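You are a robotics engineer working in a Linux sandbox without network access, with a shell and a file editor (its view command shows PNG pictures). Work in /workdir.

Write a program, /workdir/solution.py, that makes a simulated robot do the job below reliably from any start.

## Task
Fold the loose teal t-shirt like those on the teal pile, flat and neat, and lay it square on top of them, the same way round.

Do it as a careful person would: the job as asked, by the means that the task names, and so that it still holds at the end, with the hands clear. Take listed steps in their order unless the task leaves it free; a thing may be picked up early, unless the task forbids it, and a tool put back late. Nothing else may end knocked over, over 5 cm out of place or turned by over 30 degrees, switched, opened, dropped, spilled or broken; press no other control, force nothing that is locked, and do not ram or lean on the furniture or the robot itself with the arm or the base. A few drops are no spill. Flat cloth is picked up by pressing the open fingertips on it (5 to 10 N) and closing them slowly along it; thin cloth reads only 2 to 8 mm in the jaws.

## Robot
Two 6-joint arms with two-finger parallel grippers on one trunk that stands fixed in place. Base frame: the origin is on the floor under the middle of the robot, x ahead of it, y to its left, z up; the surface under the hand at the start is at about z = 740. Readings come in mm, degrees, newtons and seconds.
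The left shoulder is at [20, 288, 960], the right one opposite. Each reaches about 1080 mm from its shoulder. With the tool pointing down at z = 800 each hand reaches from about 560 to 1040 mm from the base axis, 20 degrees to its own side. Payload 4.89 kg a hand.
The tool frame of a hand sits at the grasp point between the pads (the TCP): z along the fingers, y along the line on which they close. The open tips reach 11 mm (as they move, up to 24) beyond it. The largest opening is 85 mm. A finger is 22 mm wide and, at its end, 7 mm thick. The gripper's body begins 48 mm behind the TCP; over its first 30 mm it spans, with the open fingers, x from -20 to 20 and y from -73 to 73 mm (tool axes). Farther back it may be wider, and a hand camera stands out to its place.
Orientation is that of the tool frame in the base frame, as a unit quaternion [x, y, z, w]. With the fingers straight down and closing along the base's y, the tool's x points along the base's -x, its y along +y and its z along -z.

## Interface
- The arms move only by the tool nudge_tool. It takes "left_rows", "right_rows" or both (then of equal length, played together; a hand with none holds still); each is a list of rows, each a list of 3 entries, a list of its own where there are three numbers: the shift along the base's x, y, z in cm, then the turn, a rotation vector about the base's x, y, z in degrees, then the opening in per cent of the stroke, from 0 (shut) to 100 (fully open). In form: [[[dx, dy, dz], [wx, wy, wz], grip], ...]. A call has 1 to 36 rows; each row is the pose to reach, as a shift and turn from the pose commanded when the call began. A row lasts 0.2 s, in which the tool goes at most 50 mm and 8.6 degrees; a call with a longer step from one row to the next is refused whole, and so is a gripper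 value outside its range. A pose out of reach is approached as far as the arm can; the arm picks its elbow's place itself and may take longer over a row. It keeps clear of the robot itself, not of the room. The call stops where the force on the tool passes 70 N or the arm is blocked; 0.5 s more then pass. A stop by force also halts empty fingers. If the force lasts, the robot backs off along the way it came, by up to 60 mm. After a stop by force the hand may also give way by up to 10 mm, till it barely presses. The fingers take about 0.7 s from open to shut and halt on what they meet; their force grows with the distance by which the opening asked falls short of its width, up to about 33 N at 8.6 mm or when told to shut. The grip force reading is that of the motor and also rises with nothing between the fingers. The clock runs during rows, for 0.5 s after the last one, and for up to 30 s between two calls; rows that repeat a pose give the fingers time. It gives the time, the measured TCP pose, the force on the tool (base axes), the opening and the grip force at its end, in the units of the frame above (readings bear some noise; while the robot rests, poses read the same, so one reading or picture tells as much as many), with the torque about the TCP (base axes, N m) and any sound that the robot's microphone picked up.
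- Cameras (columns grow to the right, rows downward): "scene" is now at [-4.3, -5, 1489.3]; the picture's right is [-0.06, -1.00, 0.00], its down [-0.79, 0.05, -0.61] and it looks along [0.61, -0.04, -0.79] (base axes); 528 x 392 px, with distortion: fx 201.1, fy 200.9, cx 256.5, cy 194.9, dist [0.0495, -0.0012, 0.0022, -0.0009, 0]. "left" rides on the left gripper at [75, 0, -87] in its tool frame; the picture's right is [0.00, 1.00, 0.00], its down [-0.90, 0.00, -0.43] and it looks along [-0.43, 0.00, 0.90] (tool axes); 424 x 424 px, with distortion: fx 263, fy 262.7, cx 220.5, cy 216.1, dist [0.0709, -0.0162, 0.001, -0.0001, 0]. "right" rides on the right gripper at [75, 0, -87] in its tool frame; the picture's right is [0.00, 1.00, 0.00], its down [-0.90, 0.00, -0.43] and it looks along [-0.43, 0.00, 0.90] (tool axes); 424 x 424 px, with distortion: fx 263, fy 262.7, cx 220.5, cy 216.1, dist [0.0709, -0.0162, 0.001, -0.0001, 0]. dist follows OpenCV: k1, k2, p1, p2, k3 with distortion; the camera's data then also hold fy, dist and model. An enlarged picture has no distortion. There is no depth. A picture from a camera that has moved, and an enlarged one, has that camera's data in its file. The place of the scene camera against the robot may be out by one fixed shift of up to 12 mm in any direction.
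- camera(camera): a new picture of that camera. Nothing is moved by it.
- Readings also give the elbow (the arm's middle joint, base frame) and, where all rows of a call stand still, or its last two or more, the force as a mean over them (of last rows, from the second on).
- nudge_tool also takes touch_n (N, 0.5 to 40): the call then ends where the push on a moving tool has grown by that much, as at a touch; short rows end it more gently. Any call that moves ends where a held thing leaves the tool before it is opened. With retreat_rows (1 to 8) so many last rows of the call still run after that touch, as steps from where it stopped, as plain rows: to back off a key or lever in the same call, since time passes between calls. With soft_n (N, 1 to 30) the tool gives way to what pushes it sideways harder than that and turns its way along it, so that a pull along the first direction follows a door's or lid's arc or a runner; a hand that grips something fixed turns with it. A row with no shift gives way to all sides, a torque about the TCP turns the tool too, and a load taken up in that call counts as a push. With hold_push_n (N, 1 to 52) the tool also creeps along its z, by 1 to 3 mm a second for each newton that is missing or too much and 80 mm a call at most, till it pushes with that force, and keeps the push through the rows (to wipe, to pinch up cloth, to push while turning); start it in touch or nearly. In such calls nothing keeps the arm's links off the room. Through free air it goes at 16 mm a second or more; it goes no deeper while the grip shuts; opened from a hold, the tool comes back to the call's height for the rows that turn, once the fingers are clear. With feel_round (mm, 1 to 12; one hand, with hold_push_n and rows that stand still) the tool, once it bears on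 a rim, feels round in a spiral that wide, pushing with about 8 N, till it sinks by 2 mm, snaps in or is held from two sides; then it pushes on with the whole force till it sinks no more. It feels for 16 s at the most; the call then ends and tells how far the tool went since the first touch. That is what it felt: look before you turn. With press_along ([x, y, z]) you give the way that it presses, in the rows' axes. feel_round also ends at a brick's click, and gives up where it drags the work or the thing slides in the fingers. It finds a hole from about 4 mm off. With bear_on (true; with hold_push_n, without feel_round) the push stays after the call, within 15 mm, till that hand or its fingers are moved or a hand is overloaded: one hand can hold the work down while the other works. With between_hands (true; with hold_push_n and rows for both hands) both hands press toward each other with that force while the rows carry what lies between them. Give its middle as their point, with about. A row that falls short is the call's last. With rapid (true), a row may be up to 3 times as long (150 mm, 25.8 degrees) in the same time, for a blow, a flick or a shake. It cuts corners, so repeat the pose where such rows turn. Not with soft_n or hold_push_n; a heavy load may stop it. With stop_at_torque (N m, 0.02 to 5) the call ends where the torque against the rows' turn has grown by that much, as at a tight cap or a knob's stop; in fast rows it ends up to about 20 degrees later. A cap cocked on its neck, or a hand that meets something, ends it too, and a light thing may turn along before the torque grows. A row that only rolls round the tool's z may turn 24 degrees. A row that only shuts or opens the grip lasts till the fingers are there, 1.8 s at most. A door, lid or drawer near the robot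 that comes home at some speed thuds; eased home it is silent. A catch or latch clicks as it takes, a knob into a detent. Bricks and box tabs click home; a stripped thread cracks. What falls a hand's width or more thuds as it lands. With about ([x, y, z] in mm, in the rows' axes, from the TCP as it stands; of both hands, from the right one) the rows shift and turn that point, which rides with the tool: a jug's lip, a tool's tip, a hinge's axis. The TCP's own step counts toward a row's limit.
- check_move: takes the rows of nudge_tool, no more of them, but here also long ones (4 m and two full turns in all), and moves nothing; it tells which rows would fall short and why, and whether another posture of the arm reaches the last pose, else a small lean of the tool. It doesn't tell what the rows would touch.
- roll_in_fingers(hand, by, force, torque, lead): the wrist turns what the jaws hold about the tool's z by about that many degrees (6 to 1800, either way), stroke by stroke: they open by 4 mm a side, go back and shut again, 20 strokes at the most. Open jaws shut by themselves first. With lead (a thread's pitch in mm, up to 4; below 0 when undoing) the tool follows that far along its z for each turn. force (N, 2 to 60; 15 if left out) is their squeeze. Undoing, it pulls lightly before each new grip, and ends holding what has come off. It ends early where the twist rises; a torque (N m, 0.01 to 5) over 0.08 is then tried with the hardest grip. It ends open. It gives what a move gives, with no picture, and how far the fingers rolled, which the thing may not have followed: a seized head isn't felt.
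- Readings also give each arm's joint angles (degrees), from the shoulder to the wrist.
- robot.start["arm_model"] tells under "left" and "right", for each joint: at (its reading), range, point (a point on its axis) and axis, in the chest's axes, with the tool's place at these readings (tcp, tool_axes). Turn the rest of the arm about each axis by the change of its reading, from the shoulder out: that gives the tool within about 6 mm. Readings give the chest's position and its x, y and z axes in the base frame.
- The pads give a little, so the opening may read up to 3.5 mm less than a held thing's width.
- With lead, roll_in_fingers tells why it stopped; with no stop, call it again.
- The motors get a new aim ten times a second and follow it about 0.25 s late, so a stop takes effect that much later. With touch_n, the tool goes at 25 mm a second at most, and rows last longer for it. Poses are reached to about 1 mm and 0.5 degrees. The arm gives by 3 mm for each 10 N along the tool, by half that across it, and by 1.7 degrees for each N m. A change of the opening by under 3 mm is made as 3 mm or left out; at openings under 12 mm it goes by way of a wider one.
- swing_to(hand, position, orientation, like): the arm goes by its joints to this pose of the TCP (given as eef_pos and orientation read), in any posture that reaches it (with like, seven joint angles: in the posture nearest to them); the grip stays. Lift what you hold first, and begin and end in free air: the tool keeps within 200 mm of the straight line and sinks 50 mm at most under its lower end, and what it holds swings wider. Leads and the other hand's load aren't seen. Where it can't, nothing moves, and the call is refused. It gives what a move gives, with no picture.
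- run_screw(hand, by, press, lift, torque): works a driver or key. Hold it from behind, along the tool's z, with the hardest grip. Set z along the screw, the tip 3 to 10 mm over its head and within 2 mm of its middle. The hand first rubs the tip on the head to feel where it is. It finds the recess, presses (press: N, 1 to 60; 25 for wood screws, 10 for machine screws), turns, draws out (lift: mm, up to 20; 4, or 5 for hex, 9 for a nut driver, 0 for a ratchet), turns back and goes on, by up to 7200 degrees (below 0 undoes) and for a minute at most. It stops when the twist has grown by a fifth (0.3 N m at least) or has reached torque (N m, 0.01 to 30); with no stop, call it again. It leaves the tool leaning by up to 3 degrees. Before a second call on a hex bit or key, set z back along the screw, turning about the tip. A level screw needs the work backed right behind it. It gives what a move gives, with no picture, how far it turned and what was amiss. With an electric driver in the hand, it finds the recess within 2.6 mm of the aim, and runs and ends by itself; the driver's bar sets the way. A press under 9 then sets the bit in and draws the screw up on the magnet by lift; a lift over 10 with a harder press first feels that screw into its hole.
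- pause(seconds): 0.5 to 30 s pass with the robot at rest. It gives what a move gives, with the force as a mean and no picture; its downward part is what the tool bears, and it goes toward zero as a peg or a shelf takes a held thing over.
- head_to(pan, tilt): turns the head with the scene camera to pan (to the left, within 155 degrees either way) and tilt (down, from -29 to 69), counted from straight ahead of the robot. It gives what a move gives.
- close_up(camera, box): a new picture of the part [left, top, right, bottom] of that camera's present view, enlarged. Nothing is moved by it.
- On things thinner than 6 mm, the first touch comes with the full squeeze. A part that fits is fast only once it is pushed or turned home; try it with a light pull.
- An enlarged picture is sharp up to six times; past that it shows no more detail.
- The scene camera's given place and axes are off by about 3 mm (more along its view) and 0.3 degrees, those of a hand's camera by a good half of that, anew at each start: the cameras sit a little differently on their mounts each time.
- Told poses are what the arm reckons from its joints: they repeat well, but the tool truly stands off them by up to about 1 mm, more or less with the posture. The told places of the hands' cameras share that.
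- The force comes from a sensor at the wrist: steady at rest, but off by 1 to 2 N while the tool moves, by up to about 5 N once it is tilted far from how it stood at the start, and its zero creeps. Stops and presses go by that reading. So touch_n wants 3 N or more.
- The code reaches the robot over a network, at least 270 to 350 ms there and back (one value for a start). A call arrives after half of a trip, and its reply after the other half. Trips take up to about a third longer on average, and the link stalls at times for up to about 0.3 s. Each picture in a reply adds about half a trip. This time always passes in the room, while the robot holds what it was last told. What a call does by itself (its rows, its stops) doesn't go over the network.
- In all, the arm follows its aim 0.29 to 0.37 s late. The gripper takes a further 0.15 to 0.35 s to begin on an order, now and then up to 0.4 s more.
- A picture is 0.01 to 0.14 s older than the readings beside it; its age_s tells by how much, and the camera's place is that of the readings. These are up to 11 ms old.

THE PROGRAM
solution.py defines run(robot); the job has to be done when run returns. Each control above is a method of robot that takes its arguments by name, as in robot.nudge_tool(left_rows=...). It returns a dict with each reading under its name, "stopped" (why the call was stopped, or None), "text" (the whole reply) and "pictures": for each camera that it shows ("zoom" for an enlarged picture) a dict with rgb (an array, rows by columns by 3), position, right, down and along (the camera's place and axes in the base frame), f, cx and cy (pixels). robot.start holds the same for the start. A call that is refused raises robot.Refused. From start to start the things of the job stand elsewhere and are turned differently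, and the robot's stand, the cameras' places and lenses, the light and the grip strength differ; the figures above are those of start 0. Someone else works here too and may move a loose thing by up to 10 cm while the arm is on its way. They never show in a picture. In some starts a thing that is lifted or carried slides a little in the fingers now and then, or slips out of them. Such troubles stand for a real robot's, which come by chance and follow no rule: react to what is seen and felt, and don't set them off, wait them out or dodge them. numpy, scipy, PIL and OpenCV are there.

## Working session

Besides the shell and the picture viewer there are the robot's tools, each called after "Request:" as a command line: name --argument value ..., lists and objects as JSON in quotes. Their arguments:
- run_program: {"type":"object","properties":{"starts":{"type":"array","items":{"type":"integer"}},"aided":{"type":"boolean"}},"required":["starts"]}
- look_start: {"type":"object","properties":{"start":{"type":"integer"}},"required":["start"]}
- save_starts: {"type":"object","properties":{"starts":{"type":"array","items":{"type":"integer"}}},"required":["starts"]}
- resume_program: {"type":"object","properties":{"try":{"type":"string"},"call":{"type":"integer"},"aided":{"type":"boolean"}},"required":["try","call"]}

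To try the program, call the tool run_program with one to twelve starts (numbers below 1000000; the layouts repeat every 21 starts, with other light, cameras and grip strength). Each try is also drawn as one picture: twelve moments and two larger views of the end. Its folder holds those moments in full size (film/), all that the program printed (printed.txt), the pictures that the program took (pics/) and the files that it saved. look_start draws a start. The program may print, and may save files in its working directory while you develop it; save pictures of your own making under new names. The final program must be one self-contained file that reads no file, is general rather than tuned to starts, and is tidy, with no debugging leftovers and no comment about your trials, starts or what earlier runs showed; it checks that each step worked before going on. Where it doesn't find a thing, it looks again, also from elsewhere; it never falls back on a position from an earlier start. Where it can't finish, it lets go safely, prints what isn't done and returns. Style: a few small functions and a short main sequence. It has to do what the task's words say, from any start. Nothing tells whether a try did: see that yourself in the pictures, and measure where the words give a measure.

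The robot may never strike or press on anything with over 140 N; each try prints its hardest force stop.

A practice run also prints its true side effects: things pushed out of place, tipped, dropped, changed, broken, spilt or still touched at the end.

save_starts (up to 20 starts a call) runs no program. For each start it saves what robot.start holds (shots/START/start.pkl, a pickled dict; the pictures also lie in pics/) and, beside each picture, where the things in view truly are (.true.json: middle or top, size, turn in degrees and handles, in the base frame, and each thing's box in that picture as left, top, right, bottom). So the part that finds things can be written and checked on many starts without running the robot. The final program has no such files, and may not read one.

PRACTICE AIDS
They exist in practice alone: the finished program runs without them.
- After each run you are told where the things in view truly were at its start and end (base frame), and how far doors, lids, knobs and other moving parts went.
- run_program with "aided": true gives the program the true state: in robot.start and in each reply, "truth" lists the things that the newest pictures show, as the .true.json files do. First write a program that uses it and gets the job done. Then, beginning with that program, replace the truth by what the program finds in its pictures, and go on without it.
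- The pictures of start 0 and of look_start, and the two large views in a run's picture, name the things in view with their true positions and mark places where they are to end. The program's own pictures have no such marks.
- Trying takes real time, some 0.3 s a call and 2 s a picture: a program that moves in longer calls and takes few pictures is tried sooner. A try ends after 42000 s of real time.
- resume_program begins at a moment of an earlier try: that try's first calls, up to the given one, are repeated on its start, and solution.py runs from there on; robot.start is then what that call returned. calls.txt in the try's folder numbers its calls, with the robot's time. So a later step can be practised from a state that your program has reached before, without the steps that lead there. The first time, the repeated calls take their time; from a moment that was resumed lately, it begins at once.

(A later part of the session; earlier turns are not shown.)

```bash
cd /workdir/dev; sed -n 820,1214p core.py
```

```text
def lay_out(rig, holds):
    """Lift the shirt by a shoulder and the hem and lay it toward the robot, the held side folded on top; gives its frame."""
    hem_hand = max(holds, key=lambda hand: holds[hand][0])
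    side, front, middle, drop = SIDE[hem_hand], front_line(rig.table), free_middle(rig), CUFF[1] + FOLD
    yaws = {hand: 90 * np.sign(rig.poses[hand][5] or 1) for hand in SIDE}

    def hands_at(out, height, lean=0, flap=(0, 1)):
        return {hand: pose((front + out + flap[0] * (across - FOLD), middle + side * (along - LENGTH / 2) + 7 * SIDE[hand]),
                           TABLE_Z + height + flap[1] * (across - FOLD), (lean, 0), yaws[hand])
                for hand, (along, across) in holds.items()}

    rig.move({hand: rig.shifted(hand, (0, -8 * SIDE[hand], 1020 - rig.poses[hand][2])) for hand in SIDE},
             hands_at(330, drop + 55), hands_at(min(drop + 40, min(1020, rig.table.far - 50) - front), drop + 50), rest=3)
    trace("hanging", hands_apart(rig), shoot=["scene"], rig=rig, truth=True)
    rig.move(raised(rig.poses, -25), hands_at(20, 45, 25), hands_at(0, 34, 25, (0.85, 0)), speed=200)
    frame = Frame(np.array([front + FOLD, middle - side * LENGTH / 2]), 90 * side)
    trace("laid", frame, rig=rig, truth=True)
    return frame


def look_at_shirt(rig, frame):
    """Let the shirt go and look at both its ends."""
    ends = sorted((frame.world([along, 0]) + [25, 0] for along in (140, LENGTH - 140)), key=lambda p: -p[1])
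    return shirt_plan(rig, look(rig, dict(zip(SIDE, ends)), first=[let_go(rig, SIDE)]), 5)


def pinch_places(rig, places, least=1.0, **wishes):
    """Pinch a place with each hand, pressing harder if they catch too little; tell whether both hold cloth."""
    poses = plan_pinch(rig, places, **wishes)
    return pinch(rig, poses, least=least) or pinch(rig, poses, press=10)


def ends_of_line(plan, frame, across):
    """Where the cloth begins and ends along a line of a frame."""
    along, aside = frame.local(plan.places(plan.cloth)).T
    along = along[abs(aside - across) < 6]
    if not len(along):
        raise Trouble("the shirt does not lie as expected")
    return np.array([along.min(), along.max()])


def sides_at(plan, frame, along):
    """Where the cloth begins and ends across a frame."""
    return ends_of_line(plan, Frame(frame.origin, frame.angle + 90), -along)


def by_side(frame, points):
    """Two points of the shirt's frame, each given to the hand on its side."""
    return dict(zip(SIDE, sorted(np.array(points), key=lambda p: -frame.world(p)[1])))


def lay_again(rig, plan, frame):
    """Lift the shirt by both ends of its far fold line and lay it out on its other face; gives its frame."""
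    far = np.sign(frame.axes[1, 0])
    start, end = ends_of_line(plan, frame, far * FOLD)
    points = by_side(frame, [(start + 15, far * FOLD), (end - 14, far * FOLD)])
    if pinch_places(rig, {hand: frame.world(p) for hand, p in points.items()}, yaw=frame.angle, opening=40):
        return lay_out(rig, {hand: p * [1, far] for hand, p in points.items()})
    return frame


def turn_over(rig, line, arch, short, drop, height, drag=0):
    """Carry the pinched cloth over a fold line, whose frame points to the hands; on a slip, lay it back and tell so.

    The hands rise by a share (arch) of their distance from the line, stop short of their mirror image and drop to a
    height over the table. With a drag, the whole shirt is first pulled that far toward the hands.
    """
    starts, pulled, peaks, ends = dict(rig.poses), {}, {}, {}
    pull = pose(drag * unit(line.angle), 0)
    grips = {hand: line.local(grip_point(start)[:2]) for hand, start in starts.items()}
    landings = {hand: line.world([short + drag - out, across]) for hand, (out, across) in grips.items()}
    for hand in sorted(SIDE, key=lambda h: -np.linalg.norm(landings[h] - shoulder(h)[:2])):
        start, out = starts[hand] + pull, grips[hand][0]
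        wanted = pose(landings[hand], TABLE_Z + height, 30 * unit(line.angle), start[5])
        ends[hand] = rig.fitted(hand, wanted, ends.get(OTHER[hand]), GRIP_DEPTH)
        pulled[hand] = start - 0.2 * pull
        peaks[hand] = start + (ends[hand] - start) * out / (2 * out - short) + pose((0, 0), arch * out)
    try:
        rig.move(raised(starts, 12), raised(pulled, 20 + drag / 2), peaks, raised(ends, drop), ends, speed=170)
    except Slip:
        rig.holding.clear()
        halfway = {hand: (starts[hand] + rig.poses[hand]) / 2 for hand in SIDE}
        rig.move(raised(halfway, np.linalg.norm((halfway["left"] - starts["left"])[:2]) / 2), raised(starts, 6), speed=170)
        return False
    trace("flap", shoot=["scene"], rig=rig, truth=True)
    return True


def fit_sides(plan, frame, far_side):
    """The frame of a shirt that has its near side folded in and its far side this wide, and the area (cm2) amiss."""
    far = np.sign(frame.axes[1, 0])
    outline = np.c_[OUTLINE[:, 0], far * np.clip(OUTLINE[:, 1], -FOLD - 2, far_side)]
    edge = plan.edge()
    if far_side > HALF_BODY:
        edge = edge[far * frame.local(edge)[:, 1] > -90]
    frame = plan.fit(outline, frame, edge=edge)
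    misfit = plan.misfit(frame.world(outline), 20)
    trace("one side" if far_side > HALF_BODY else "both sides", frame, misfit, plan=plan, outline=frame.world(outline), truth=True)
    return frame, misfit


def fold_far_side(rig, plan, frame):
    """Fold the far side in, parallel to the near edge."""
    far = np.sign(frame.axes[1, 0])
    edge = frame.local(plan.edge()) * [1, far]
    cuff, corner = edge[(edge @ unit(92)).argmax()], edge[(edge @ unit(45)).argmax()]
    points = by_side(frame, np.array([cuff + [0, -24], corner + [-14, -16]]) * [1, far])
    alongs = np.linspace(100, LENGTH - 60, 8)
    slope, near = np.polyfit(alongs - LENGTH / 2, [(far * sides_at(plan, frame, along)).min() for along in alongs], 1)
    across, slant = np.clip(near + 2 * FOLD + 2, FOLD - 14, FOLD + 14), np.clip(np.degrees(slope), -2.5, 2.5)
    trace("near edge", near, np.degrees(slope))
    line = Frame(frame.world([LENGTH / 2, far * across]), frame.angle + far * (90 + slant))
    if pinch_places(rig, {hand: frame.world(p) for hand, p in points.items()}, yaw=frame.angle, opening=40, slack=90):
        turn_over(rig, line, arch=0.55, short=24, drop=15, height=25)


def fold_in_half(rig, plan, frame):
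    """Carry the strip's right end over to the left; gives the fold's frame, pointing to the open end, or None."""
    # The bend takes up some of the upper half, so that half is made the longer for it.
    collar_right = frame.axes[0, 1] > 0
    line = Frame(frame.world([CROSS_FOLD + (22 if collar_right else -22), 0]), frame.angle + 180 * collar_right)
    trace("strip", np.array([sides_at(plan, frame, a) for a in range(80, 700, 100)]).T.round().tolist())
    end = np.mean([ends_of_line(plan, line, across)[1] for across in (-105, 105)]) - 22
    corners = line.world([[end, across] for across in sides_at(plan, line, end - 30) + [30, -30]])
    places = min((dict(zip(SIDE, order)) for order in (corners, corners[::-1])),
                 key=lambda places: max(np.linalg.norm(p - way * line.axes[0] - shoulder(hand)[:2])
                                        for hand, p in places.items() for way in (0, 2 * end - 100)))
    drag = max(0, line.origin[1] + end - min(rig.table.left + 50, 550))
    trace("half", line, end, drag)
    if (pinch_places(rig, places, 2.5, yaw=line.angle + 90, opening=54, surface=TABLE_Z + 4, slack=90, toe=-6 * line.axes[0])
            and turn_over(rig, line, arch=ARCH, short=SHORT, drop=DROP, height=32, drag=drag)):
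        return Frame(line.world([drag, 0]), line.angle + 180)
    return None


def fold_up(rig, frame):
    """Look at the laid-out shirt and make the fold that is due, till it is a packet.

    Gives the last fold's frame and the bearing in which the print will face when the packet hangs by that fold.
    """
    for _ in range(7):
        plan = look_at_shirt(rig, frame)
        strip, amiss = fit_sides(plan, frame, FOLD + 2)
        if amiss < 35:
            frame, fold = strip, fold_in_half(rig, plan, strip)
            if fold:
                return fold, wrap(frame.angle)
            continue
        frame, amiss = fit_sides(plan, frame, CUFF[1])
        face_up = area(plan.spots("orange", 0.42) & plan.cloth) > 3
        if amiss > 100:
            break
        if face_up or amiss > 50:
            frame = lay_again(rig, plan, frame)
        else:
            fold_far_side(rig, plan, frame)
    raise Trouble("the shirt would not lie flat")


# ---------------------------------------------------------------- stacking

def look_at_pile(rig, first):
    """Look for the pile near where it should be and note its place; tell whether it was seen."""
    for shift in ([-20, 0], [-80, 50], [40, 50]):
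        rig.move(*first, {**parked("left"), "right": viewpoint("right", rig.pile.origin + shift)})
        seen, first = find_pile(Plan([rig.picture("right")], rig.table, PILE_Z), rig.pile), []
        if seen:
            rig.pile = seen
            return True
    return False


def push_path(table, pile, axis, shift):
    """The right hand's poses for sliding the pile along one of its axes with the open fingers, or None."""
    way = pile.angle + 90 * axis + 180 * (shift < 0)
    face, travel = pile.origin - unit(way) * PILE_SIZE[axis] / 2, abs(shift)
    for gap, tilt, yaw in product((34, 18), range(8, -41, -4), sorted((wrap(way), wrap(way + 180)), key=abs)):
        size = 11 * abs(unit(tilt)).sum()
        stops = (-gap, 120), (-gap, 50), (-gap, 5), (travel, 5), (travel - 30, 5), (travel - 30, 120)
        path = np.array([pose(face + unit(way) * (along - size), TABLE_Z + size + height, tilt * unit(way), yaw, STROKE)
                         for along, height in stops])
        if allowed("right", path, table).all():
            return [{"right": p} for p in path]
    return None


def slide_pile(rig, goal, axes):
    """Slide the pile to a goal, along one of its axes at a time, looking at it after each push."""
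    for axis in axes + axes:
        pile = Frame(rig.pile.origin, goal.angle)
        shift = pile.local(goal.origin)[axis]
        path = abs(shift) > 20 and push_path(rig.table, pile, axis, shift)
        if path:
            trace("push", axis, shift)
            rig.move({**path[0], **parked("left")}, path[1])
            rig.feel(path[2], 12)
            beside = rig.poses["right"][2] < path[2]["right"][2] + 12
            if beside:
                rig.move(path[3], speed=110)
                rig.pile = pile.moved(shift * np.eye(2)[axis])
            look_at_pile(rig, path[4:] if beside else path[:1])
    if distance(rig.pile, goal) > 35:
        raise Trouble("the pile could not be slid into place")


def fold_holds(rig, frame, z, span=None, tilts=None, twists=None):
    """Poses that hold the fold with its middle at a frame's origin and the print facing along the frame."""
    poses = {}
    for hand, side in SIDE.items():
        xy = frame.world([0, side * (span or HOLD_SPAN) / 2])
        heading = bearing(xy - shoulder(hand)[:2]) + 12 * side
        yaw = np.clip(frame.angle + (twists[hand] if twists else -90 * side), heading - 160, heading + 160)
        lean = (tilts[hand] if tilts else 0) * frame.axes[1]
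        poses[hand] = rig.fitted(hand, pose(xy, z, lean, yaw), poses.get(OTHER[hand]), GRIP_DEPTH)
    return poses


def laying_frames(pile, excess=0):
    """Where the fold is held as the collar touches the pile, and where it is let go."""
    return pile.moved([184, 6]), pile.moved([HOLD_DEPTH - 163 - excess / 2, 2])


def can_lay(rig, pile):
    try:
        for frame, z in zip(laying_frames(pile), (CARRY_Z, RELEASE_Z)):
            fold_holds(rig, frame, z)
    except Trouble:
        return False
    return True


def working_place(rig, fold):
    """The nearest place at which both hands reach the whole pile and from which it can be slid back."""
    shifts = product((0, *range(30, 271, 15)), (0, *range(30, 421, 15)))
    for nearer, left in sorted(shifts, key=lambda shift: sum(shift) + 70 * np.count_nonzero(shift)):
        corner, goal = rig.pile.moved([0, left]), rig.pile.moved([-nearer, left])
        outline = goal.world(FOLDED)
        pushes = [(rig.pile, 1, left), (corner, 0, -nearer), (goal, 0, nearer), (corner, 1, -left)]
        if (outline[:, 0].min() > rig.table.near - 30 and (not left or fold.local(outline)[:, 0].max() < -45)
                and can_lay(rig, Frame(goal.origin + [15, -20], goal.angle))
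                and all(push_path(rig.table, *push) for push in pushes if push[2])):
            return goal
    raise Trouble("the pile is out of both hands' reach")


def bring_pile_near(rig, fold):
    """Let the packet go, note where the pile belongs and, if need be, slide it into both hands' reach."""
    if not look_at_pile(rig, [let_go(rig, SIDE)]):
        raise Trouble("the pile is not in sight")
    rig.home = rig.home or rig.pile
    slide_pile(rig, working_place(rig, fold), (1, 0))


def return_pile(rig):
    if rig.home:
        slide_pile(rig, rig.home, (0, 1))


def look_at_packet(rig, fold):
    """Look at the folded shirt and make sure that it is neat; gives what is seen and the fold's frame."""
    plan = shirt_plan(rig, look(rig, {"left": fold.world([100, 0])}, 1150, [parked("right")]), 10)
    outline, edge = box(0, 320, 2 * FOLD + 16), plan.edge()
    fold = plan.fit(outline, fold, (60, 40, 25))
    fold = plan.fit(outline, fold, (25, 15, 10, 8), edge[fold.local(edge)[:, 0] < 220])
    trace("packet", fold, plan.misfit(fold.world(outline), 45), plan=plan, outline=fold.world(outline), truth=True)
    if plan.misfit(fold.world(outline), 45) > 40:
        raise Trouble("the shirt did not fold neatly")
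    trace("extent", np.array([ends_of_line(plan, fold, a) for a in (-72, 0, 72)]).T.round().tolist(),
          np.array([sides_at(plan, fold, a) for a in (30, 130, 230)]).T.round().tolist())
    return plan, fold


def take_packet(rig, fold, facing):
    """Pinch the packet's fold, leaning the tools as they will lean over the pile; gives by how much it is too long."""
    top = fold_holds(rig, laying_frames(rig.pile)[0], CARRY_Z)
    tilts = {hand: np.clip(-side * top[hand][3:5] @ rig.pile.axes[1], 0, 36) for hand, side in SIDE.items()}
    yaws = {hand: facing - 90 * side for hand, side in SIDE.items()}
    for _ in range(2):
        plan, fold = look_at_packet(rig, fold)
        middle = np.mean([sides_at(plan, fold, along) for along in (40, 80)])
        places = [fold.world([ends_of_line(plan, fold, across)[0] + HOLD_DEPTH, across])
                  for across in (middle - HOLD_SPAN / 2, middle + HOLD_SPAN / 2)]
        places.sort(key=lambda place: -place @ unit(facing + 90))
        if pinch_places(rig, dict(zip(SIDE, places)), 3.0, yaw=yaws, tilt=tilts, opening=2 * HOLD_DEPTH + 24,
                        surface=TABLE_Z + 7, slack=20, flips=(0,), toe=6 * fold.axes[0]):
            due = fold.moved([184, 0])
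            seen = print_near(Plan(plan.sights, rig.table, TABLE_Z + 30), due, 45)
            trace("print", seen and (due.local(seen.origin), wrap(seen.angle - due.angle)))
            return due.local(seen.origin)[0] if seen else 0
    raise Trouble("the folded shirt could not be pinched")


def pile_has_moved(rig):
    """Look past the hanging shirt at the pile's print and note it if someone has moved the pile."""
    seen = print_near(Plan([rig.picture("right")], rig.table, PILE_Z), rig.pile, 130)
    trace("over", seen and (rig.pile.local(seen.origin), wrap(seen.angle - rig.pile.angle)), shoot=["scene"], rig=rig, truth=True)
    if not seen or distance(seen, rig.pile) < 25:
        return False
    rig.home = Frame(rig.home.origin + seen.origin - rig.pile.origin, seen.angle)
    rig.pile = seen
    return True


def lay_on_pile(rig, facing, excess):
    """Lift the shirt by its pinched fold, bring it over the pile's collar end and lay it down toward the robot."""
    points = np.array([grip_point(rig.poses[hand])[:2] for hand in SIDE])
    start, span = Frame(points.mean(0), facing), np.linalg.norm(points[0] - points[1]) + 3
    twists = {hand: rig.poses[hand][5] - facing for hand in SIDE}
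    tilts = {hand: rig.poses[hand][3:5] @ start.axes[1] for hand in SIDE}

    def between(first, last, share, z):
        frame = Frame(*(a + (b - a) * share for a, b in zip(first, last)))
        return fold_holds(rig, frame, z, span, tilts, twists)

    top, end = laying_frames(rig.pile, excess)
    rig.carried = True
    rig.move(raised(rig.poses, 30), *[between(start, top, share, CARRY_Z) for share in np.linspace(0, 1, 6)], speed=190, rest=3)
    if pile_has_moved(rig):
        top, end = laying_frames(rig.pile, excess)
        rig.move(between(top, end, 0, CARRY_Z), speed=120, rest=3)
    descent = (0, CARRY_Z - 35), (0.5, (CARRY_Z + RELEASE_Z) / 2 - 12), (1, RELEASE_Z)
    rig.move(*[between(top, end, share, z) for share, z in descent], speed=160)
    trace("down", truth=True)


def check_stack(rig):
    """Let the shirt go and make sure that it lies square on the pile, print up, with nothing sticking out."""
    pile = rig.pile
    sights = look(rig, {"right": pile.origin - [20, 0]}, first=[let_go(rig, SIDE), parked("left")])
    plan = Plan(sights, rig.table, PILE_Z + 12)
    shirt, cloth = print_near(plan, pile, 32), pile.local(plan.places(largest(plan.cloth)))
    trace("stacked", [(pile.local(p.origin), wrap(p.angle - pile.angle)) for p in find_prints(plan)], cloth.min(0), cloth.max(0),
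          plan=plan, outline=pile.world(FOLDED), truth=True, shoot=["scene"], rig=rig)
    if not shirt or abs(wrap(shirt.angle - pile.angle)) > 12:
        raise Trouble("the shirt does not lie square on the pile")
    if (abs(cloth) > PILE_SIZE / 2 + 20).any() or (np.ptp(cloth, axis=0) > PILE_SIZE + 25).any():
        raise Trouble("the shirt sticks out over the pile")


# ---------------------------------------------------------------- the job

def put_down(rig):
    """Lower what the hands hold onto the free part of the table, let it go and draw the hands back."""
    held, rig.holding = rig.holding, set()
    if held:
        x, y = front_line(rig.table) + 250, min(free_middle(rig), rig.table.left - 170)
        over = {hand: pose((x, y + 130 * SIDE[hand] * (len(held) - 1)), 1200) for hand in held}
        with suppress(Trouble, rig.robot.Refused):
            rig.move(lifted(rig, SIDE, 1000), {**parked(*SIDE), **over}, raised(over, -380))
    rig.move(let_go(rig, SIDE, STROKE))
    rig.move(lifted(rig, SIDE, 950), parked(*SIDE))


def open_out(rig):
    """Pick the shirt up and lay it out, going on from the other hand if it slips from one; gives its frame."""
    pick_up(rig)
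    for _ in range(3):
        if len(rig.holding) == 1:
            with suppress(Slip):
                return lay_out(rig, take_shoulder(rig, hold_diagonally(rig, *rig.holding)))
    raise Trouble("the shirt slipped from the hands")


def fold_and_stack(rig):
    fold, facing = fold_up(rig, open_out(rig))
    bring_pile_near(rig, fold)
    excess = take_packet(rig, fold, facing)
    lay_on_pile(rig, facing, excess)
    check_stack(rig)


def succeeds(step, rig):
    try:
        step(rig)
    except (Trouble, rig.robot.Refused) as trouble:
        trace("TROUBLE", trouble)
        print("Trouble:", trouble)
        return False
    return True


def run(robot):
    rig = Rig(robot)
    for _ in range(ATTEMPTS):
        stacked = succeeds(fold_and_stack, rig)
        if not stacked:
            succeeds(put_down, rig)
        returned = succeeds(return_pile, rig)
        if stacked or rig.readings["clock"] > PATIENCE:
            break
    if not stacked:
        print("Not done: the shirt does not lie neatly folded on the pile.")
    if not returned:
        print("Not done: the pile is not back in its place.")
```

```bash
cd /workdir/dev; cat devrun.py variants.py edit.py m.sh; cat mock.py; cat ../solution.py
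```

```text
"""dev hooks around core"""
import os, time, pickle, traceback, numpy as np, cv2
import core
np.set_printoptions(precision=1, suppress=True, linewidth=200, legacy='1.25')
class Spy:
    def __init__(s,robot):
        s._r=robot; s.cap=9999; s.start=robot.start; s.Refused=robot.Refused; s.n=0; s.truth=robot.start.get('truth'); s.clock=robot.start.get('clock',0); s.t0=time.time()
    def __getattr__(s,name):
        f=getattr(s._r,name)
        def call(**k):
            if s.clock>s.cap: raise SystemError('time cap')
            r=f(**k); s.n+=1
            if 'truth' in r: s.truth=r['truth']
            s.clock=r.get('clock',s.clock)
            return r
        return call
def draw(plan,marks=(),outline=None):
    im=sum(cv2.remap(np.float32(s.picture['rgb']),*core.project(s.picture,plan.points),1)*(w==plan.weights.max(0))[...,None] for s,w in zip(plan.sights,plan.weights))
    im=np.uint8(np.clip(im*1.25,0,255)); im[~plan.cloth&~plan.bare]//=2
    im=cv2.resize(im,None,fx=2,fy=2); px=lambda p:np.int32(np.round((np.asarray(p)-plan.corner)[...,::-1]/core.CELL*2+.5))
    for p in px(plan.edge())[::2]: im[p[1],p[0]]=(0,255,0)
    if outline is not None: cv2.polylines(im,[px(outline)],True,(255,0,0),1)
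    for m,c in zip(marks,[(255,255,0),(255,0,255),(255,255,255),(0,255,255)]*3): cv2.circle(im,tuple(px(m)),3,c,-1)
    return im[::-1,::-1,::-1]
def fmt(x):
    if isinstance(x,core.Frame): return f'Frame({np.round(x.origin)},{x.angle:.1f})'
    if isinstance(x,(float,np.floating)): return f'{x:.2f}'
    return str(x)
def hook(robot,out='.',quiet=False):
    spy=Spy(robot); log=open(f'{out}/log.txt','w'); 
    def say(*a): print(f'[{spy.n} {spy.clock:.0f}s {time.time()-spy.t0:.0f}]',*a,file=log,flush=True)
    def trace(*what,rig=None,reply=None,plan=None,marks=(),outline=None,truth=False,shoot=(),keep=None):
        if reply is not None:
            extra=[l for l in reply['text'].split('\n') if not l.startswith(('clock','left_','right_','chest','head','left joints','right joints'))]
            say('  .',*[f"{h[0]}{np.round(rig.poses[h][:6]).astype(int).tolist()} w{rig.width(h)} F{reply[h+'_force']}" for h in core.SIDE],*(['!!']+extra if extra else [])); return
        for c in shoot: rig.picture(c)
        say(*map(fmt,what))
        if plan is not None: cv2.imwrite(f"{out}/v{spy.n:03d}_{what[0].replace(' ','_')}.png",draw(plan,marks,outline))
        if truth and spy.truth:
            for t in spy.truth:
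                if 'loose' in t['name']: say('    T',{k:(np.array(v).astype(int).tolist() if isinstance(v,list) else v) for k,v in t.items() if k not in('name','box')})
        if keep: pickle.dump(keep,open(f'{out}/{what[0]}.pkl','wb'))
    core.trace=trace
    if not hasattr(core.Rig,'_pic'): core.Rig._pic=core.Rig.picture
    def picture(self,camera):
        s=core.Rig._pic(self,camera)
        if not quiet: pickle.dump((s.picture,dict(self.poses),self.table,spy.truth),open(f'{out}/s{spy.n:03d}_{camera}.pkl','wb'))
        return s
    core.Rig.picture=picture
    spy.say=say
    return spy
def start_no():
    import re
    return int(re.findall(r'start(\d+)',os.getcwd())[-1])
def guarded(spy,f):
    try: f(spy); spy.say('END ok')
    except Exception as e:
        spy.say('END',traceback.format_exc()); print('FAILED',repr(e))
import core
# layout: (hold span, hold depth, arch, short, drop, drill)
V={0:(128,20,.8,75,30,"redo"),6:(140,20,.8,75,30,"redo"),18:(152,20,.8,75,30,"redo"),1:(140,24,.8,75,30,"redo"),
   2:(128,24,.8,75,30,"after_diagonal"),7:(140,20,.7,65,25,"one_hand"),12:(152,24,.8,75,30,"after_lay"),4:(140,20,.8,75,30,"slip_hem"),
   14:(152,20,.7,65,25,""),17:(140,20,.8,75,30,""),9:(128,20,.7,65,25,""),8:(140,24,.7,65,25,"")}
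ORIG={n:getattr(core,n) for n in ("check_stack","hold_diagonally","lay_out","take_lowest","take_shoulder")}
def use(n):
    core.HOLD_SPAN,core.HOLD_DEPTH,core.ARCH,core.SHORT,core.DROP,drill=V[n%21]
    for k,f in ORIG.items(): setattr(core,k,f)
    done=[]
    def once(name,after):
        def g(rig,*a):
            r=ORIG[name](rig,*a)
            if not done: done.append(1); after(rig)
            return r
        setattr(core,name,g)
    def fail(rig): raise core.Trouble("drill")
    def check(rig):
        try: ORIG["check_stack"](rig)
        except core.Trouble as t: core.trace("CHECK",t)
        if drill=="redo" and not done: done.append(1); fail(rig)
    core.check_stack=check
    if drill=="after_diagonal": once("hold_diagonally",fail)
    if drill=="after_lay": once("lay_out",lambda rig:(rig.move(core.let_go(rig,core.SIDE)),fail(rig)))
    if drill=="one_hand": once("take_lowest",lambda rig:(rig.move(core.let_go(rig,["right"],85)),fail(rig)))
    if drill=="slip_hem":
        def slip(rig):
            rig.move(core.lifted(rig,core.SIDE,1100)); core.let_go(rig,["left"],20); raise core.Slip("drill")
        once("take_shoulder",slip)
import re
class Src:
    def __init__(s,p='/workdir/dev/core.py'): s.p=p; s.s=open(p).read()
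    def func(s,name,new):
        m=re.search(r'^def %s\(.*?(?=^(def |class |# ---|[A-Z_]+ = )|\Z)'%name,s.s,re.S|re.M)
        s.s=s.s[:m.start()]+(new.strip('\n')+'\n\n\n' if new.strip() else '')+s.s[m.end():]
    def method(s,name,new):
        m=re.search(r'^    def %s\(.*?\n(?=\n    def |\n    @|\n\n\S)'%name,s.s,re.S|re.M)
        s.s=s.s[:m.start()]+new.strip('\n')+'\n'+s.s[m.end():]
    def sub(s,a,b,n=1):
        assert s.s.count(a)==n,(s.s.count(a),a); s.s=s.s.replace(a,b)
    def save(s): open(s.p,'w').write(s.s.rstrip('\n')+'\n')
(python mock.py 0 1 2 3 4 5 6 7 8 9 > /tmp/m1.txt 2>&1 &  python mock.py 10 11 12 13 14 15 16 17 18 19 > /tmp/m2.txt 2>&1; wait); cat /tmp/m1.txt /tmp/m2.txt
"""kinematic mock with crude synthetic pictures; the scene is chosen by the calling function"""
import inspect as insp, sys, os, pickle, json, numpy as np, cv2
import core, devrun
from core import *
TAB={0:(185,450),1:(380,270),2:(280,565),3:(290,520),4:(232,462),5:(236,472),6:(195,515),7:(228,420),8:(470,475),9:(485,360),10:(335,305),11:(183,382),12:(232,412),13:(425,522),14:(432,225),15:(230,530),16:(432,503),17:(280,160),18:(230,612),19:(280,573)}
def pile_of(s):
    if s==14: return Frame(np.array([788.,-701]),-13.5)
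    x=[x for x in json.load(open(f'/workdir/shots/{s}/pics/000_scene.true.json'))['things'] if 'folded' in x['name']][0]
    return Frame(np.array(x['centre'][:2]),x['yaw']+90)
def table_of(s): n,l=TAB[s]; return Table(n,n+722,l-1210,l)
def why(h,P,table):
    reached,middles,radii=arm_shape(h,P); x,y,z=np.moveaxis(middles,-1,0); out=[]
    over=(x+radii>table.near)&(radii>22)&(radii<60)
    if not reached.all(): out.append('reach'+str(P[~reached][0].round().astype(int).tolist()))
    g=least_gap(middles[:,:12],radii[:12],middles[:,32:],radii[32:]).min()
    if g<=25: out.append(f'self{g:.0f}')
    if (over&(z-radii<TABLE_Z+18)).any(): out.append('table')
    if (over&(y+radii>table.left+110)&(z-radii<np.where(x>table.near+380,1060,810))).any(): out.append('toy')
    if (y-radii<table.right+7).any(): out.append(f'wall{(y-radii).min()-table.right:.0f}')
    if (x+radii>table.far-10).any(): out.append(f'far{table.far-(x+radii).max():.0f}')
    if ((np.hypot(x+30,y)<radii+110)|((x-radii<205)&(z-radii<790))).any(): out.append('body')
    return '('+','.join(out)+')'
class Mock:
    class Refused(Exception): pass
    def __init__(m,s,face):
        m.start=pickle.load(open(f'/workdir/shots/{s}/start.pkl','rb')); m.r={k:v for k,v in m.start.items() if k!='pictures'}
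        m.pile=pile_of(s); m.face=face; m.hem=('left','right')[face]; m.r['stopped']=None; m.gap=(999,''); m.table=table_of(s); m.bad=set(); m.strip=m.stacked=False; m.n=0; m.slip=eval(os.environ.get('SLIP','(0,0)')); m.empty=None; m.r['text']='clock'
        t=json.load(open(f'/workdir/shots/{s}/pics/000_scene.true.json'))['things'][0]; m.centre=np.array(t['centre'][:2]); m.h1=np.array(t['own_corners'][0][:2])
        m.heap=np.array(json.load(open(f'/workdir/shots/{s}/pics/000_scene.true.json'))['things'][0]['corners'])[:,:2]
    def head_to(m,**k): m.r['clock']+=2; return dict(m.r)
    def pause(m,seconds): m.r['clock']+=seconds+.8; return dict(m.r)
    def nudge_tool(m,**k):
        for h in SIDE:
            rows=k.get(h+'_rows')
            if not rows: continue
            assert len(rows)<=36
            P=np.array([[0,0,0]]+[r[0] for r in rows])*10; R=Rotation.from_rotvec([[0,0,0]]+[r[1] for r in rows],degrees=True)
            f=3 if k.get('rapid') else 1
            assert np.linalg.norm(np.diff(P,axis=0),axis=1).max()<=50*f and np.degrees((R[1:]*R[:-1].inv()).magnitude()).max()<=8.6*f,'row too long'
            if k.get('touch_n')==3.5: P*=.5
            m.r[h+'_eef_pos']=list(m.r[h+'_eef_pos']+P[-1]); m.r[h+'_orientation']=list((R[-1]*Rotation.from_quat(m.r[h+'_orientation'])).as_quat())
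            m.r[h+'_gripper_width']=round(max(4.2,rows[-1][2]*.85),1); n=len(rows)
        m.r['clock']+=n*.2+.9
        st={f.function:f.frame.f_locals for f in insp.stack(0)}; who=[f for f in st if f not in('nudge_tool','call','play','send','feel','<genexpr>','move','look','pinch','pinch_places','shut','let_go')][0]
        B={h:np.array([r.get(h,st['send']['self'].poses[h]) for r in st['send']['rows']]) for h in SIDE}
        g=least_gap(*arm_shape('left',B['left'])[1:],*arm_shape('right',B['right'])[1:]).min(); m.gap=min(m.gap,(round(g),who))
        for h in SIDE:
            if h+'_rows' in k and not allowed(h,B[h],m.table._replace(far=m.table.far+5,right=m.table.right-5)).all(): m.bad.add(h[0]+':'+who+why(h,B[h],m.table))
        m.strip|=who=='turn_over'
        m.strip&=who!='take_lowest'
        m.stacked=(m.stacked or who=='check_stack') and who!='take_lowest'
        m.n+=1; m.r['stopped']=None
        if m.n==m.slip[0]:
            if m.slip[1] not in st['send']['self'].holding: raise SystemError('nothing held')
            m.r[m.slip[1]+'_gripper_width']=.3; m.r['stopped']=f'({m.slip[1]} hand): the held thing left the tool'; print('slip in',who,end=' ')
        if who=='slide_pile' and 'move' in st and st['move']['speed']==110:
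            L=st['slide_pile']; m.pile=Frame(m.pile.origin+L['shift']*m.pile.axes[L['axis']],m.pile.angle); print('push',L['axis'],round(L['shift']),end=' ')
        return dict(m.r)
    def camera(m,camera):
        m.r['clock']+=.7
        p=dict(m.start['pictures'][camera])
        if camera!='scene':
            R=Rotation.from_quat(m.r[camera+'_orientation']); p['position']=m.r[camera+'_eef_pos']+R.apply([75,0,-87])
            p['right'],p['down'],p['along']=R.apply([[0,1,0],[-.902,0,-.432],[-.432,0,.902]])
        else:
            a=np.radians(36); p['right'],p['down'],p['along']=np.array([[0,-1,0],[-np.sin(a),0,-np.cos(a)],[np.cos(a),0,-np.sin(a)]])
        im=np.zeros_like(p['rgb']); im[:]=(120,88,60)
        def poly(P,z=None,c=(35,75,80)):
            P=np.array(P,float)
            if z is not None: P=np.c_[P,np.full(len(P),z)]
            P=np.vstack([np.linspace(a,b,30) for a,b in zip(P,np.roll(P,-1,0))]); P=P[(P-p['position'])@p['along']>30]
            if len(P)>2: cv2.fillPoly(im,[np.int32(np.stack(project(p,P),-1))],c)
        def packet(fr,z):
            poly(fr.world(FOLDED),z); poly(fr.world(box(-85,30,185)),z,(220,215,190)); poly(fr.world(box(-50,20,150)),z,(200,100,40))
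        packet(m.pile,PILE_Z)
        st={f.function:f.frame.f_locals for f in insp.stack()}
        pos={h:np.array(m.r[h+'_eef_pos']) for h in SIDE}
        if 'take_lowest' in st:
            t=pos[st['take_lowest']['holder']]
            for a in range(0,180,20):
                u=np.r_[unit(a),0]*70; poly([t,t+u-[0,0,600],t-[0,0,700],t-u-[0,0,600]])
        elif 'hem_hand_of' in st:
            a,b=pos[m.hem],pos[OTHER[m.hem]]
            poly([a+(b-a)*f-[0,0,d] for f,d in [(0,0),(.33,320),(.28,350),(.33,490),(.75,390),(.9,280),(1,0)]])
        elif 'take_shoulder' in st:
            L=st['take_shoulder']; sd=L['side']; c=np.array([L['x']-15,L['y']-190*sd]); f=Frame(Frame(c,138*sd).world(-CUFF*[1,-sd]),138*sd); poly(f.world(OUTLINE),744)
        elif 'look_at_shirt' in st and m.strip:
            poly(st['look_at_shirt']['frame'].world(np.clip(OUTLINE,[0,-128],[999,128])),745)
        elif 'look_at_shirt' in st:
            f=st['look_at_shirt']['frame']; far=np.sign(f.axes[1,0])
            poly(f.world(np.c_[OUTLINE[:,0],far*np.maximum(OUTLINE[:,1],-128)]),745)
            if m.face: poly(f.world(box(150,220,150)),745,(200,100,40))
            m.face^=camera=='right'
        elif 'look_at_packet' in st: poly(st['look_at_packet']['fold'].world(box(0,345,270)),750)
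        elif 'look_at_pile' in st or 'check_stack' in st or 'pile_has_moved' in st or m.stacked: pass
        else:
            poly(m.centre+np.array([unit(a)*105 for a in range(0,360,20)]),748); u=m.h1-m.centre; poly([m.h1,m.centre+u[::-1]*[.4,-.4],m.centre-u[::-1]*[.4,-.4]],748)
        p['rgb']=im
        return {'pictures':{camera:p}}
    def extra(m,st,poly,packet): return False
if __name__=='__main__':
    for k in ('HOLD_SPAN','HOLD_DEPTH','ARCH'):
        if k in os.environ: setattr(core,k,eval(os.environ[k]))
    for s in (map(int,sys.argv[1:]) if sys.argv[1:] else range(20)):
        for face in eval(os.environ.get('FACES','[0]')):
            os.environ.get('V') and __import__('variants').use(s); out=f'/tmp/mock/{s}_{face}'; os.makedirs(out,exist_ok=True); m=Mock(s,face)
            spy=devrun.hook(m,out,quiet=True); print(s,face,end=' '); devrun.guarded(spy,core.run); print(round(spy.clock),m.gap,*[b for b in m.bad if '()' not in b])
import sys
sys.path.insert(0, "/workdir/dev")
import core, devrun, variants


def run(robot):
    spy = devrun.hook(robot)
    spy.cap = 280
    variants.use(devrun.start_no())
    devrun.guarded(spy, core.run)
```

```bash
cd /workdir; python - <<'E'
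import re,glob,numpy as np
D=[]
for f in sorted(glob.glob('runs/01[01]_*/log.txt')+glob.glob('runs/009_*/log.txt')):
    o=[]
    for l in open(f):
        if '] lowest' in l:
            v=np.array(re.findall(r'-?\d+\.?\d*',l.split('lowest')[1]),float)
            o.append(((v[3:]-v[:3]).round().astype(int).tolist(),int(v[5])))
    print(f.split('/')[1],o)
E
cat dev/t8.py; grep -h "diagonal" runs/011*/log.txt | cut -c1-200
```

```text
009_start168 [([-1, 0, 0], 1050)]
009_start170 [([-3, 11, 0], 1065)]
009_start171 [([-3, 5, 5], 1046)]
009_start172 [([3, -3, -4], 1046)]
009_start174 [([-4, 30, 0], 1056)]
009_start177 [([9, -9, 0], 996)]
009_start178 [([-2, 2, 0], 1045)]
009_start180 [([-17, 8, 10], 1051)]
009_start182 [([0, 3, 0], 1011)]
009_start185 [([-1, -8, -1], 1065)]
009_start187 [([-5, 14, 0], 1056)]
009_start188 [([-10, 5, 1], 1036)]
010_start189 [([0, 0, 0], 1036)]
010_start191 [([-1, 2, 0], 1051)]
010_start192 [([-35, 19, 5], 1036)]
010_start193 [([-7, 30, 5], 1046)]
010_start194 [([2, 1, 0], 1046)]
010_start196 [([0, -1, -1], 1055)]
010_start198 [([-1, 2, 0], 1000)]
010_start200 [([0, 0, 0], 1041)]
010_start201 [([-4, 14, 5], 1056)]
010_start202 [([1, -4, -4], 1031)]
010_start204 [([-1, 1, 0], 1046)]
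010_start208 [([-6, 1, 0], 1036)]
011_start210 [([-4, 12, 0], 1051), ([-23, 10, 10], 1106)]
011_start211 [([-2, 1, 0], 1050), ([1, 8, -4], 1016), ([-91, 70, 15], 1055)]
011_start212 [([7, -7, -4], 1041), ([2, -1, 0], 1066), ([2, 10, 0], 1030)]
011_start214 [([-5, 18, 0], 1060), ([0, -5, 4], 1010), ([-36, 42, 0], 1046)]
011_start216 [([1, 4, 4], 1045), ([-4, 3, 0], 1096)]
011_start217 [([2, 17, 5], 1035), ([-1, 1, 0], 1135), ([-45, -76, -15], 1025)]
011_start218 [([-2, 11, 0], 1011)]
011_start219 [([-5, 12, 0], 1010)]
011_start222 [([0, 2, -4], 1061)]
011_start224 [([-5, 2, 0], 1021)]
011_start227 [([0, 0, 0], 1100), ([1, 4, 0], 1050), ([0, 2, 0], 1011), ([0, -1, 0], 1001), ([-25, -3, -25], 1035)]
011_start228 [([-6, 20, 1], 1056), ([0, -6, 0], 1040), ([-30, 13, 15], 1091)]
import glob,pickle,re,numpy as np,core,core_v11 as old,devrun
from core import *
for d in sorted(glob.glob('/workdir/runs/009_*')+glob.glob('/workdir/runs/01[01]_*')):
    fs=sorted(glob.glob(d+'/s*.pkl'))
    if len(fs)<8: continue
    L=[pickle.load(open(f,'rb')) for f in fs[:3]]; tab=L[0][2]; S=[Sight(l[0],l[1]) for l in L]
    pile=find_pile(Plan(S[:2],tab,PILE_Z),None)
    plan=Plan(S[:2],tab,TABLE_Z+15,agree=True).leave_out(pile.world(FOLDED),20)
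    tip=find_tip(plan,pile); p2=Plan(S[2:],tab,TABLE_Z+8).leave_out(pile.world(FOLDED),20)
    t=[t for l in L for t in l[3] or [] if 'loose' in t['name']][0]; h=np.array(t['own_corners'][0][:2]); f=Frame(h,bearing(np.array(t['centre'][:2])-h))
    t2=find_tip(p2,pile,tip)
    print(d[-3:],int(d[-3:])%21,round(f.angle),f.local(tip).round(),'close',f.local(t2).round(),round(corner_near(p2,t2,5)[1]-f.angle),'old',f.local(old.find_tip(p2,pile)).round(),re.findall(r'\] span (\S+)',open(d+'/log.txt').read())[:1])
[19 39s 2928] diagonal [  0   0  40  75 110 165 320 405 395 380 375 375 360 340 330 290 255 195 115   0] 1829.25 63.44 231.56
    return lay_out(rig, take_shoulder(rig, hold_diagonally(rig, *rig.holding)))
  File "/workdir/dev/core.py", line 782, in hold_diagonally
[19 39s 2875] diagonal [  0  25  55  90 140 180 355 410 405 385 380 380 360 345 335 285 255 190 100  30] 1891.75 82.50 225.62
[101 271s 11416] diagonal [  0  30  65 100 145 180 365 360 350 340 335 325 320 315 290 240 210 130  50   0] 1694.00 89.38 179.06
    return lay_out(rig, take_shoulder(rig, hold_diagonally(rig, *rig.holding)))
[19 40s 3205] diagonal [  0   0  30  65  95 135 175 330 400 380 365 355 335 320 300 280 240 210 100   0] 1670.00 53.12 216.88
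[42 93s 5760] diagonal [  0  40 235 280 275 260 220 245 255 265 295 325 350 370 350 265 190 110  35] 1785.50 265.62 182.19
[60 146s 8437] diagonal [  0  30 145 235 250 285 315 325 345 355 355 365 375 385 265 125  85  40  25  10] 1747.50 201.56 49.06
[19 41s 3194] diagonal [  0   0  35  75 110 150 290 400 390 380 370 355 340 320 305 265 230 175  75] 1714.25 62.50 220.62
[48 116s 7697] diagonal [  0   5  40  75 120 165 210 255 350 345 335 315 305 285 260 245 185 140  80   0] 1535.75 66.25 174.06
[19 40s 3155] diagonal [  0   0  30  65 105 155 195 405 395 390 380 375 365 350 340 305 265 220 150   0] 1849.25 56.88 241.56
    return lay_out(rig, take_shoulder(rig, hold_diagonally(rig, *rig.holding)))
  File "/workdir/dev/core.py", line 782, in hold_diagonally
[66 150s 8691] diagonal [  0  30  50  90 135 180 405 400 395 385 380 370 360 350 315 290 280 200 135  20] 1959.00 77.50 210.31
[19 42s 3135] diagonal [  0   0  30  65 105 145 280 390 380 365 355 345 330 305 285 250 220 170  50] 1631.25 55.62 211.56
[19 40s 2663] diagonal [  0   0  40  75 120 165 355 405 390 380 380 365 350 335 320 275 240 180 100   0] 1811.50 63.12 220.94
[19 41s 3111] diagonal [  0  10  45  80 120 160 280 405 395 375 360 355 340 320 295 265 225 205  45] 1713.75 70.31 227.50
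[19 37s 2898] diagonal [  0  20  55  90 130 175 315 410 405 390 375 370 355 340 325 290 245 190 110   0] 1852.75 78.75 203.75
[37 73s 5588] diagonal [  0   0  25  60  90 280 345 345 335 330 325 315 300 285 260 225 205 145  55   0] 1583.75 48.75 176.56
[80 181s 9398] diagonal [  0   0  15  45  75 110 145 180 215 250 225 190 165 130 140 150 165 170 130  25] 1051.75 36.88 159.38
[93 208s 10434] diagonal [  0   0  40  75 120 295 360 360 355 345 335 330 315 305 260 225 175 125  60   0] 1644.25 64.69 161.88
    return lay_out(rig, take_shoulder(rig, hold_diagonally(rig, *rig.holding)))
  File "/workdir/dev/core.py", line 782, in hold_diagonally
[19 36s 2850] diagonal [  0   0  25  65 105 145 190 385 400 385 365 355 345 320 300 280 240 210  85   0] 1709.75 55.00 231.56
[90 223s 11167] diagonal [  0   0  35  80 125 255 365 365 355 355 340 325 310 290 260 220 200 115  45] 1623.00 65.00 211.88
    return lay_out(rig, take_shoulder(rig, hold_diagonally(rig, *rig.holding)))
  File "/workdir/dev/core.py", line 782, in hold_diagonally
```

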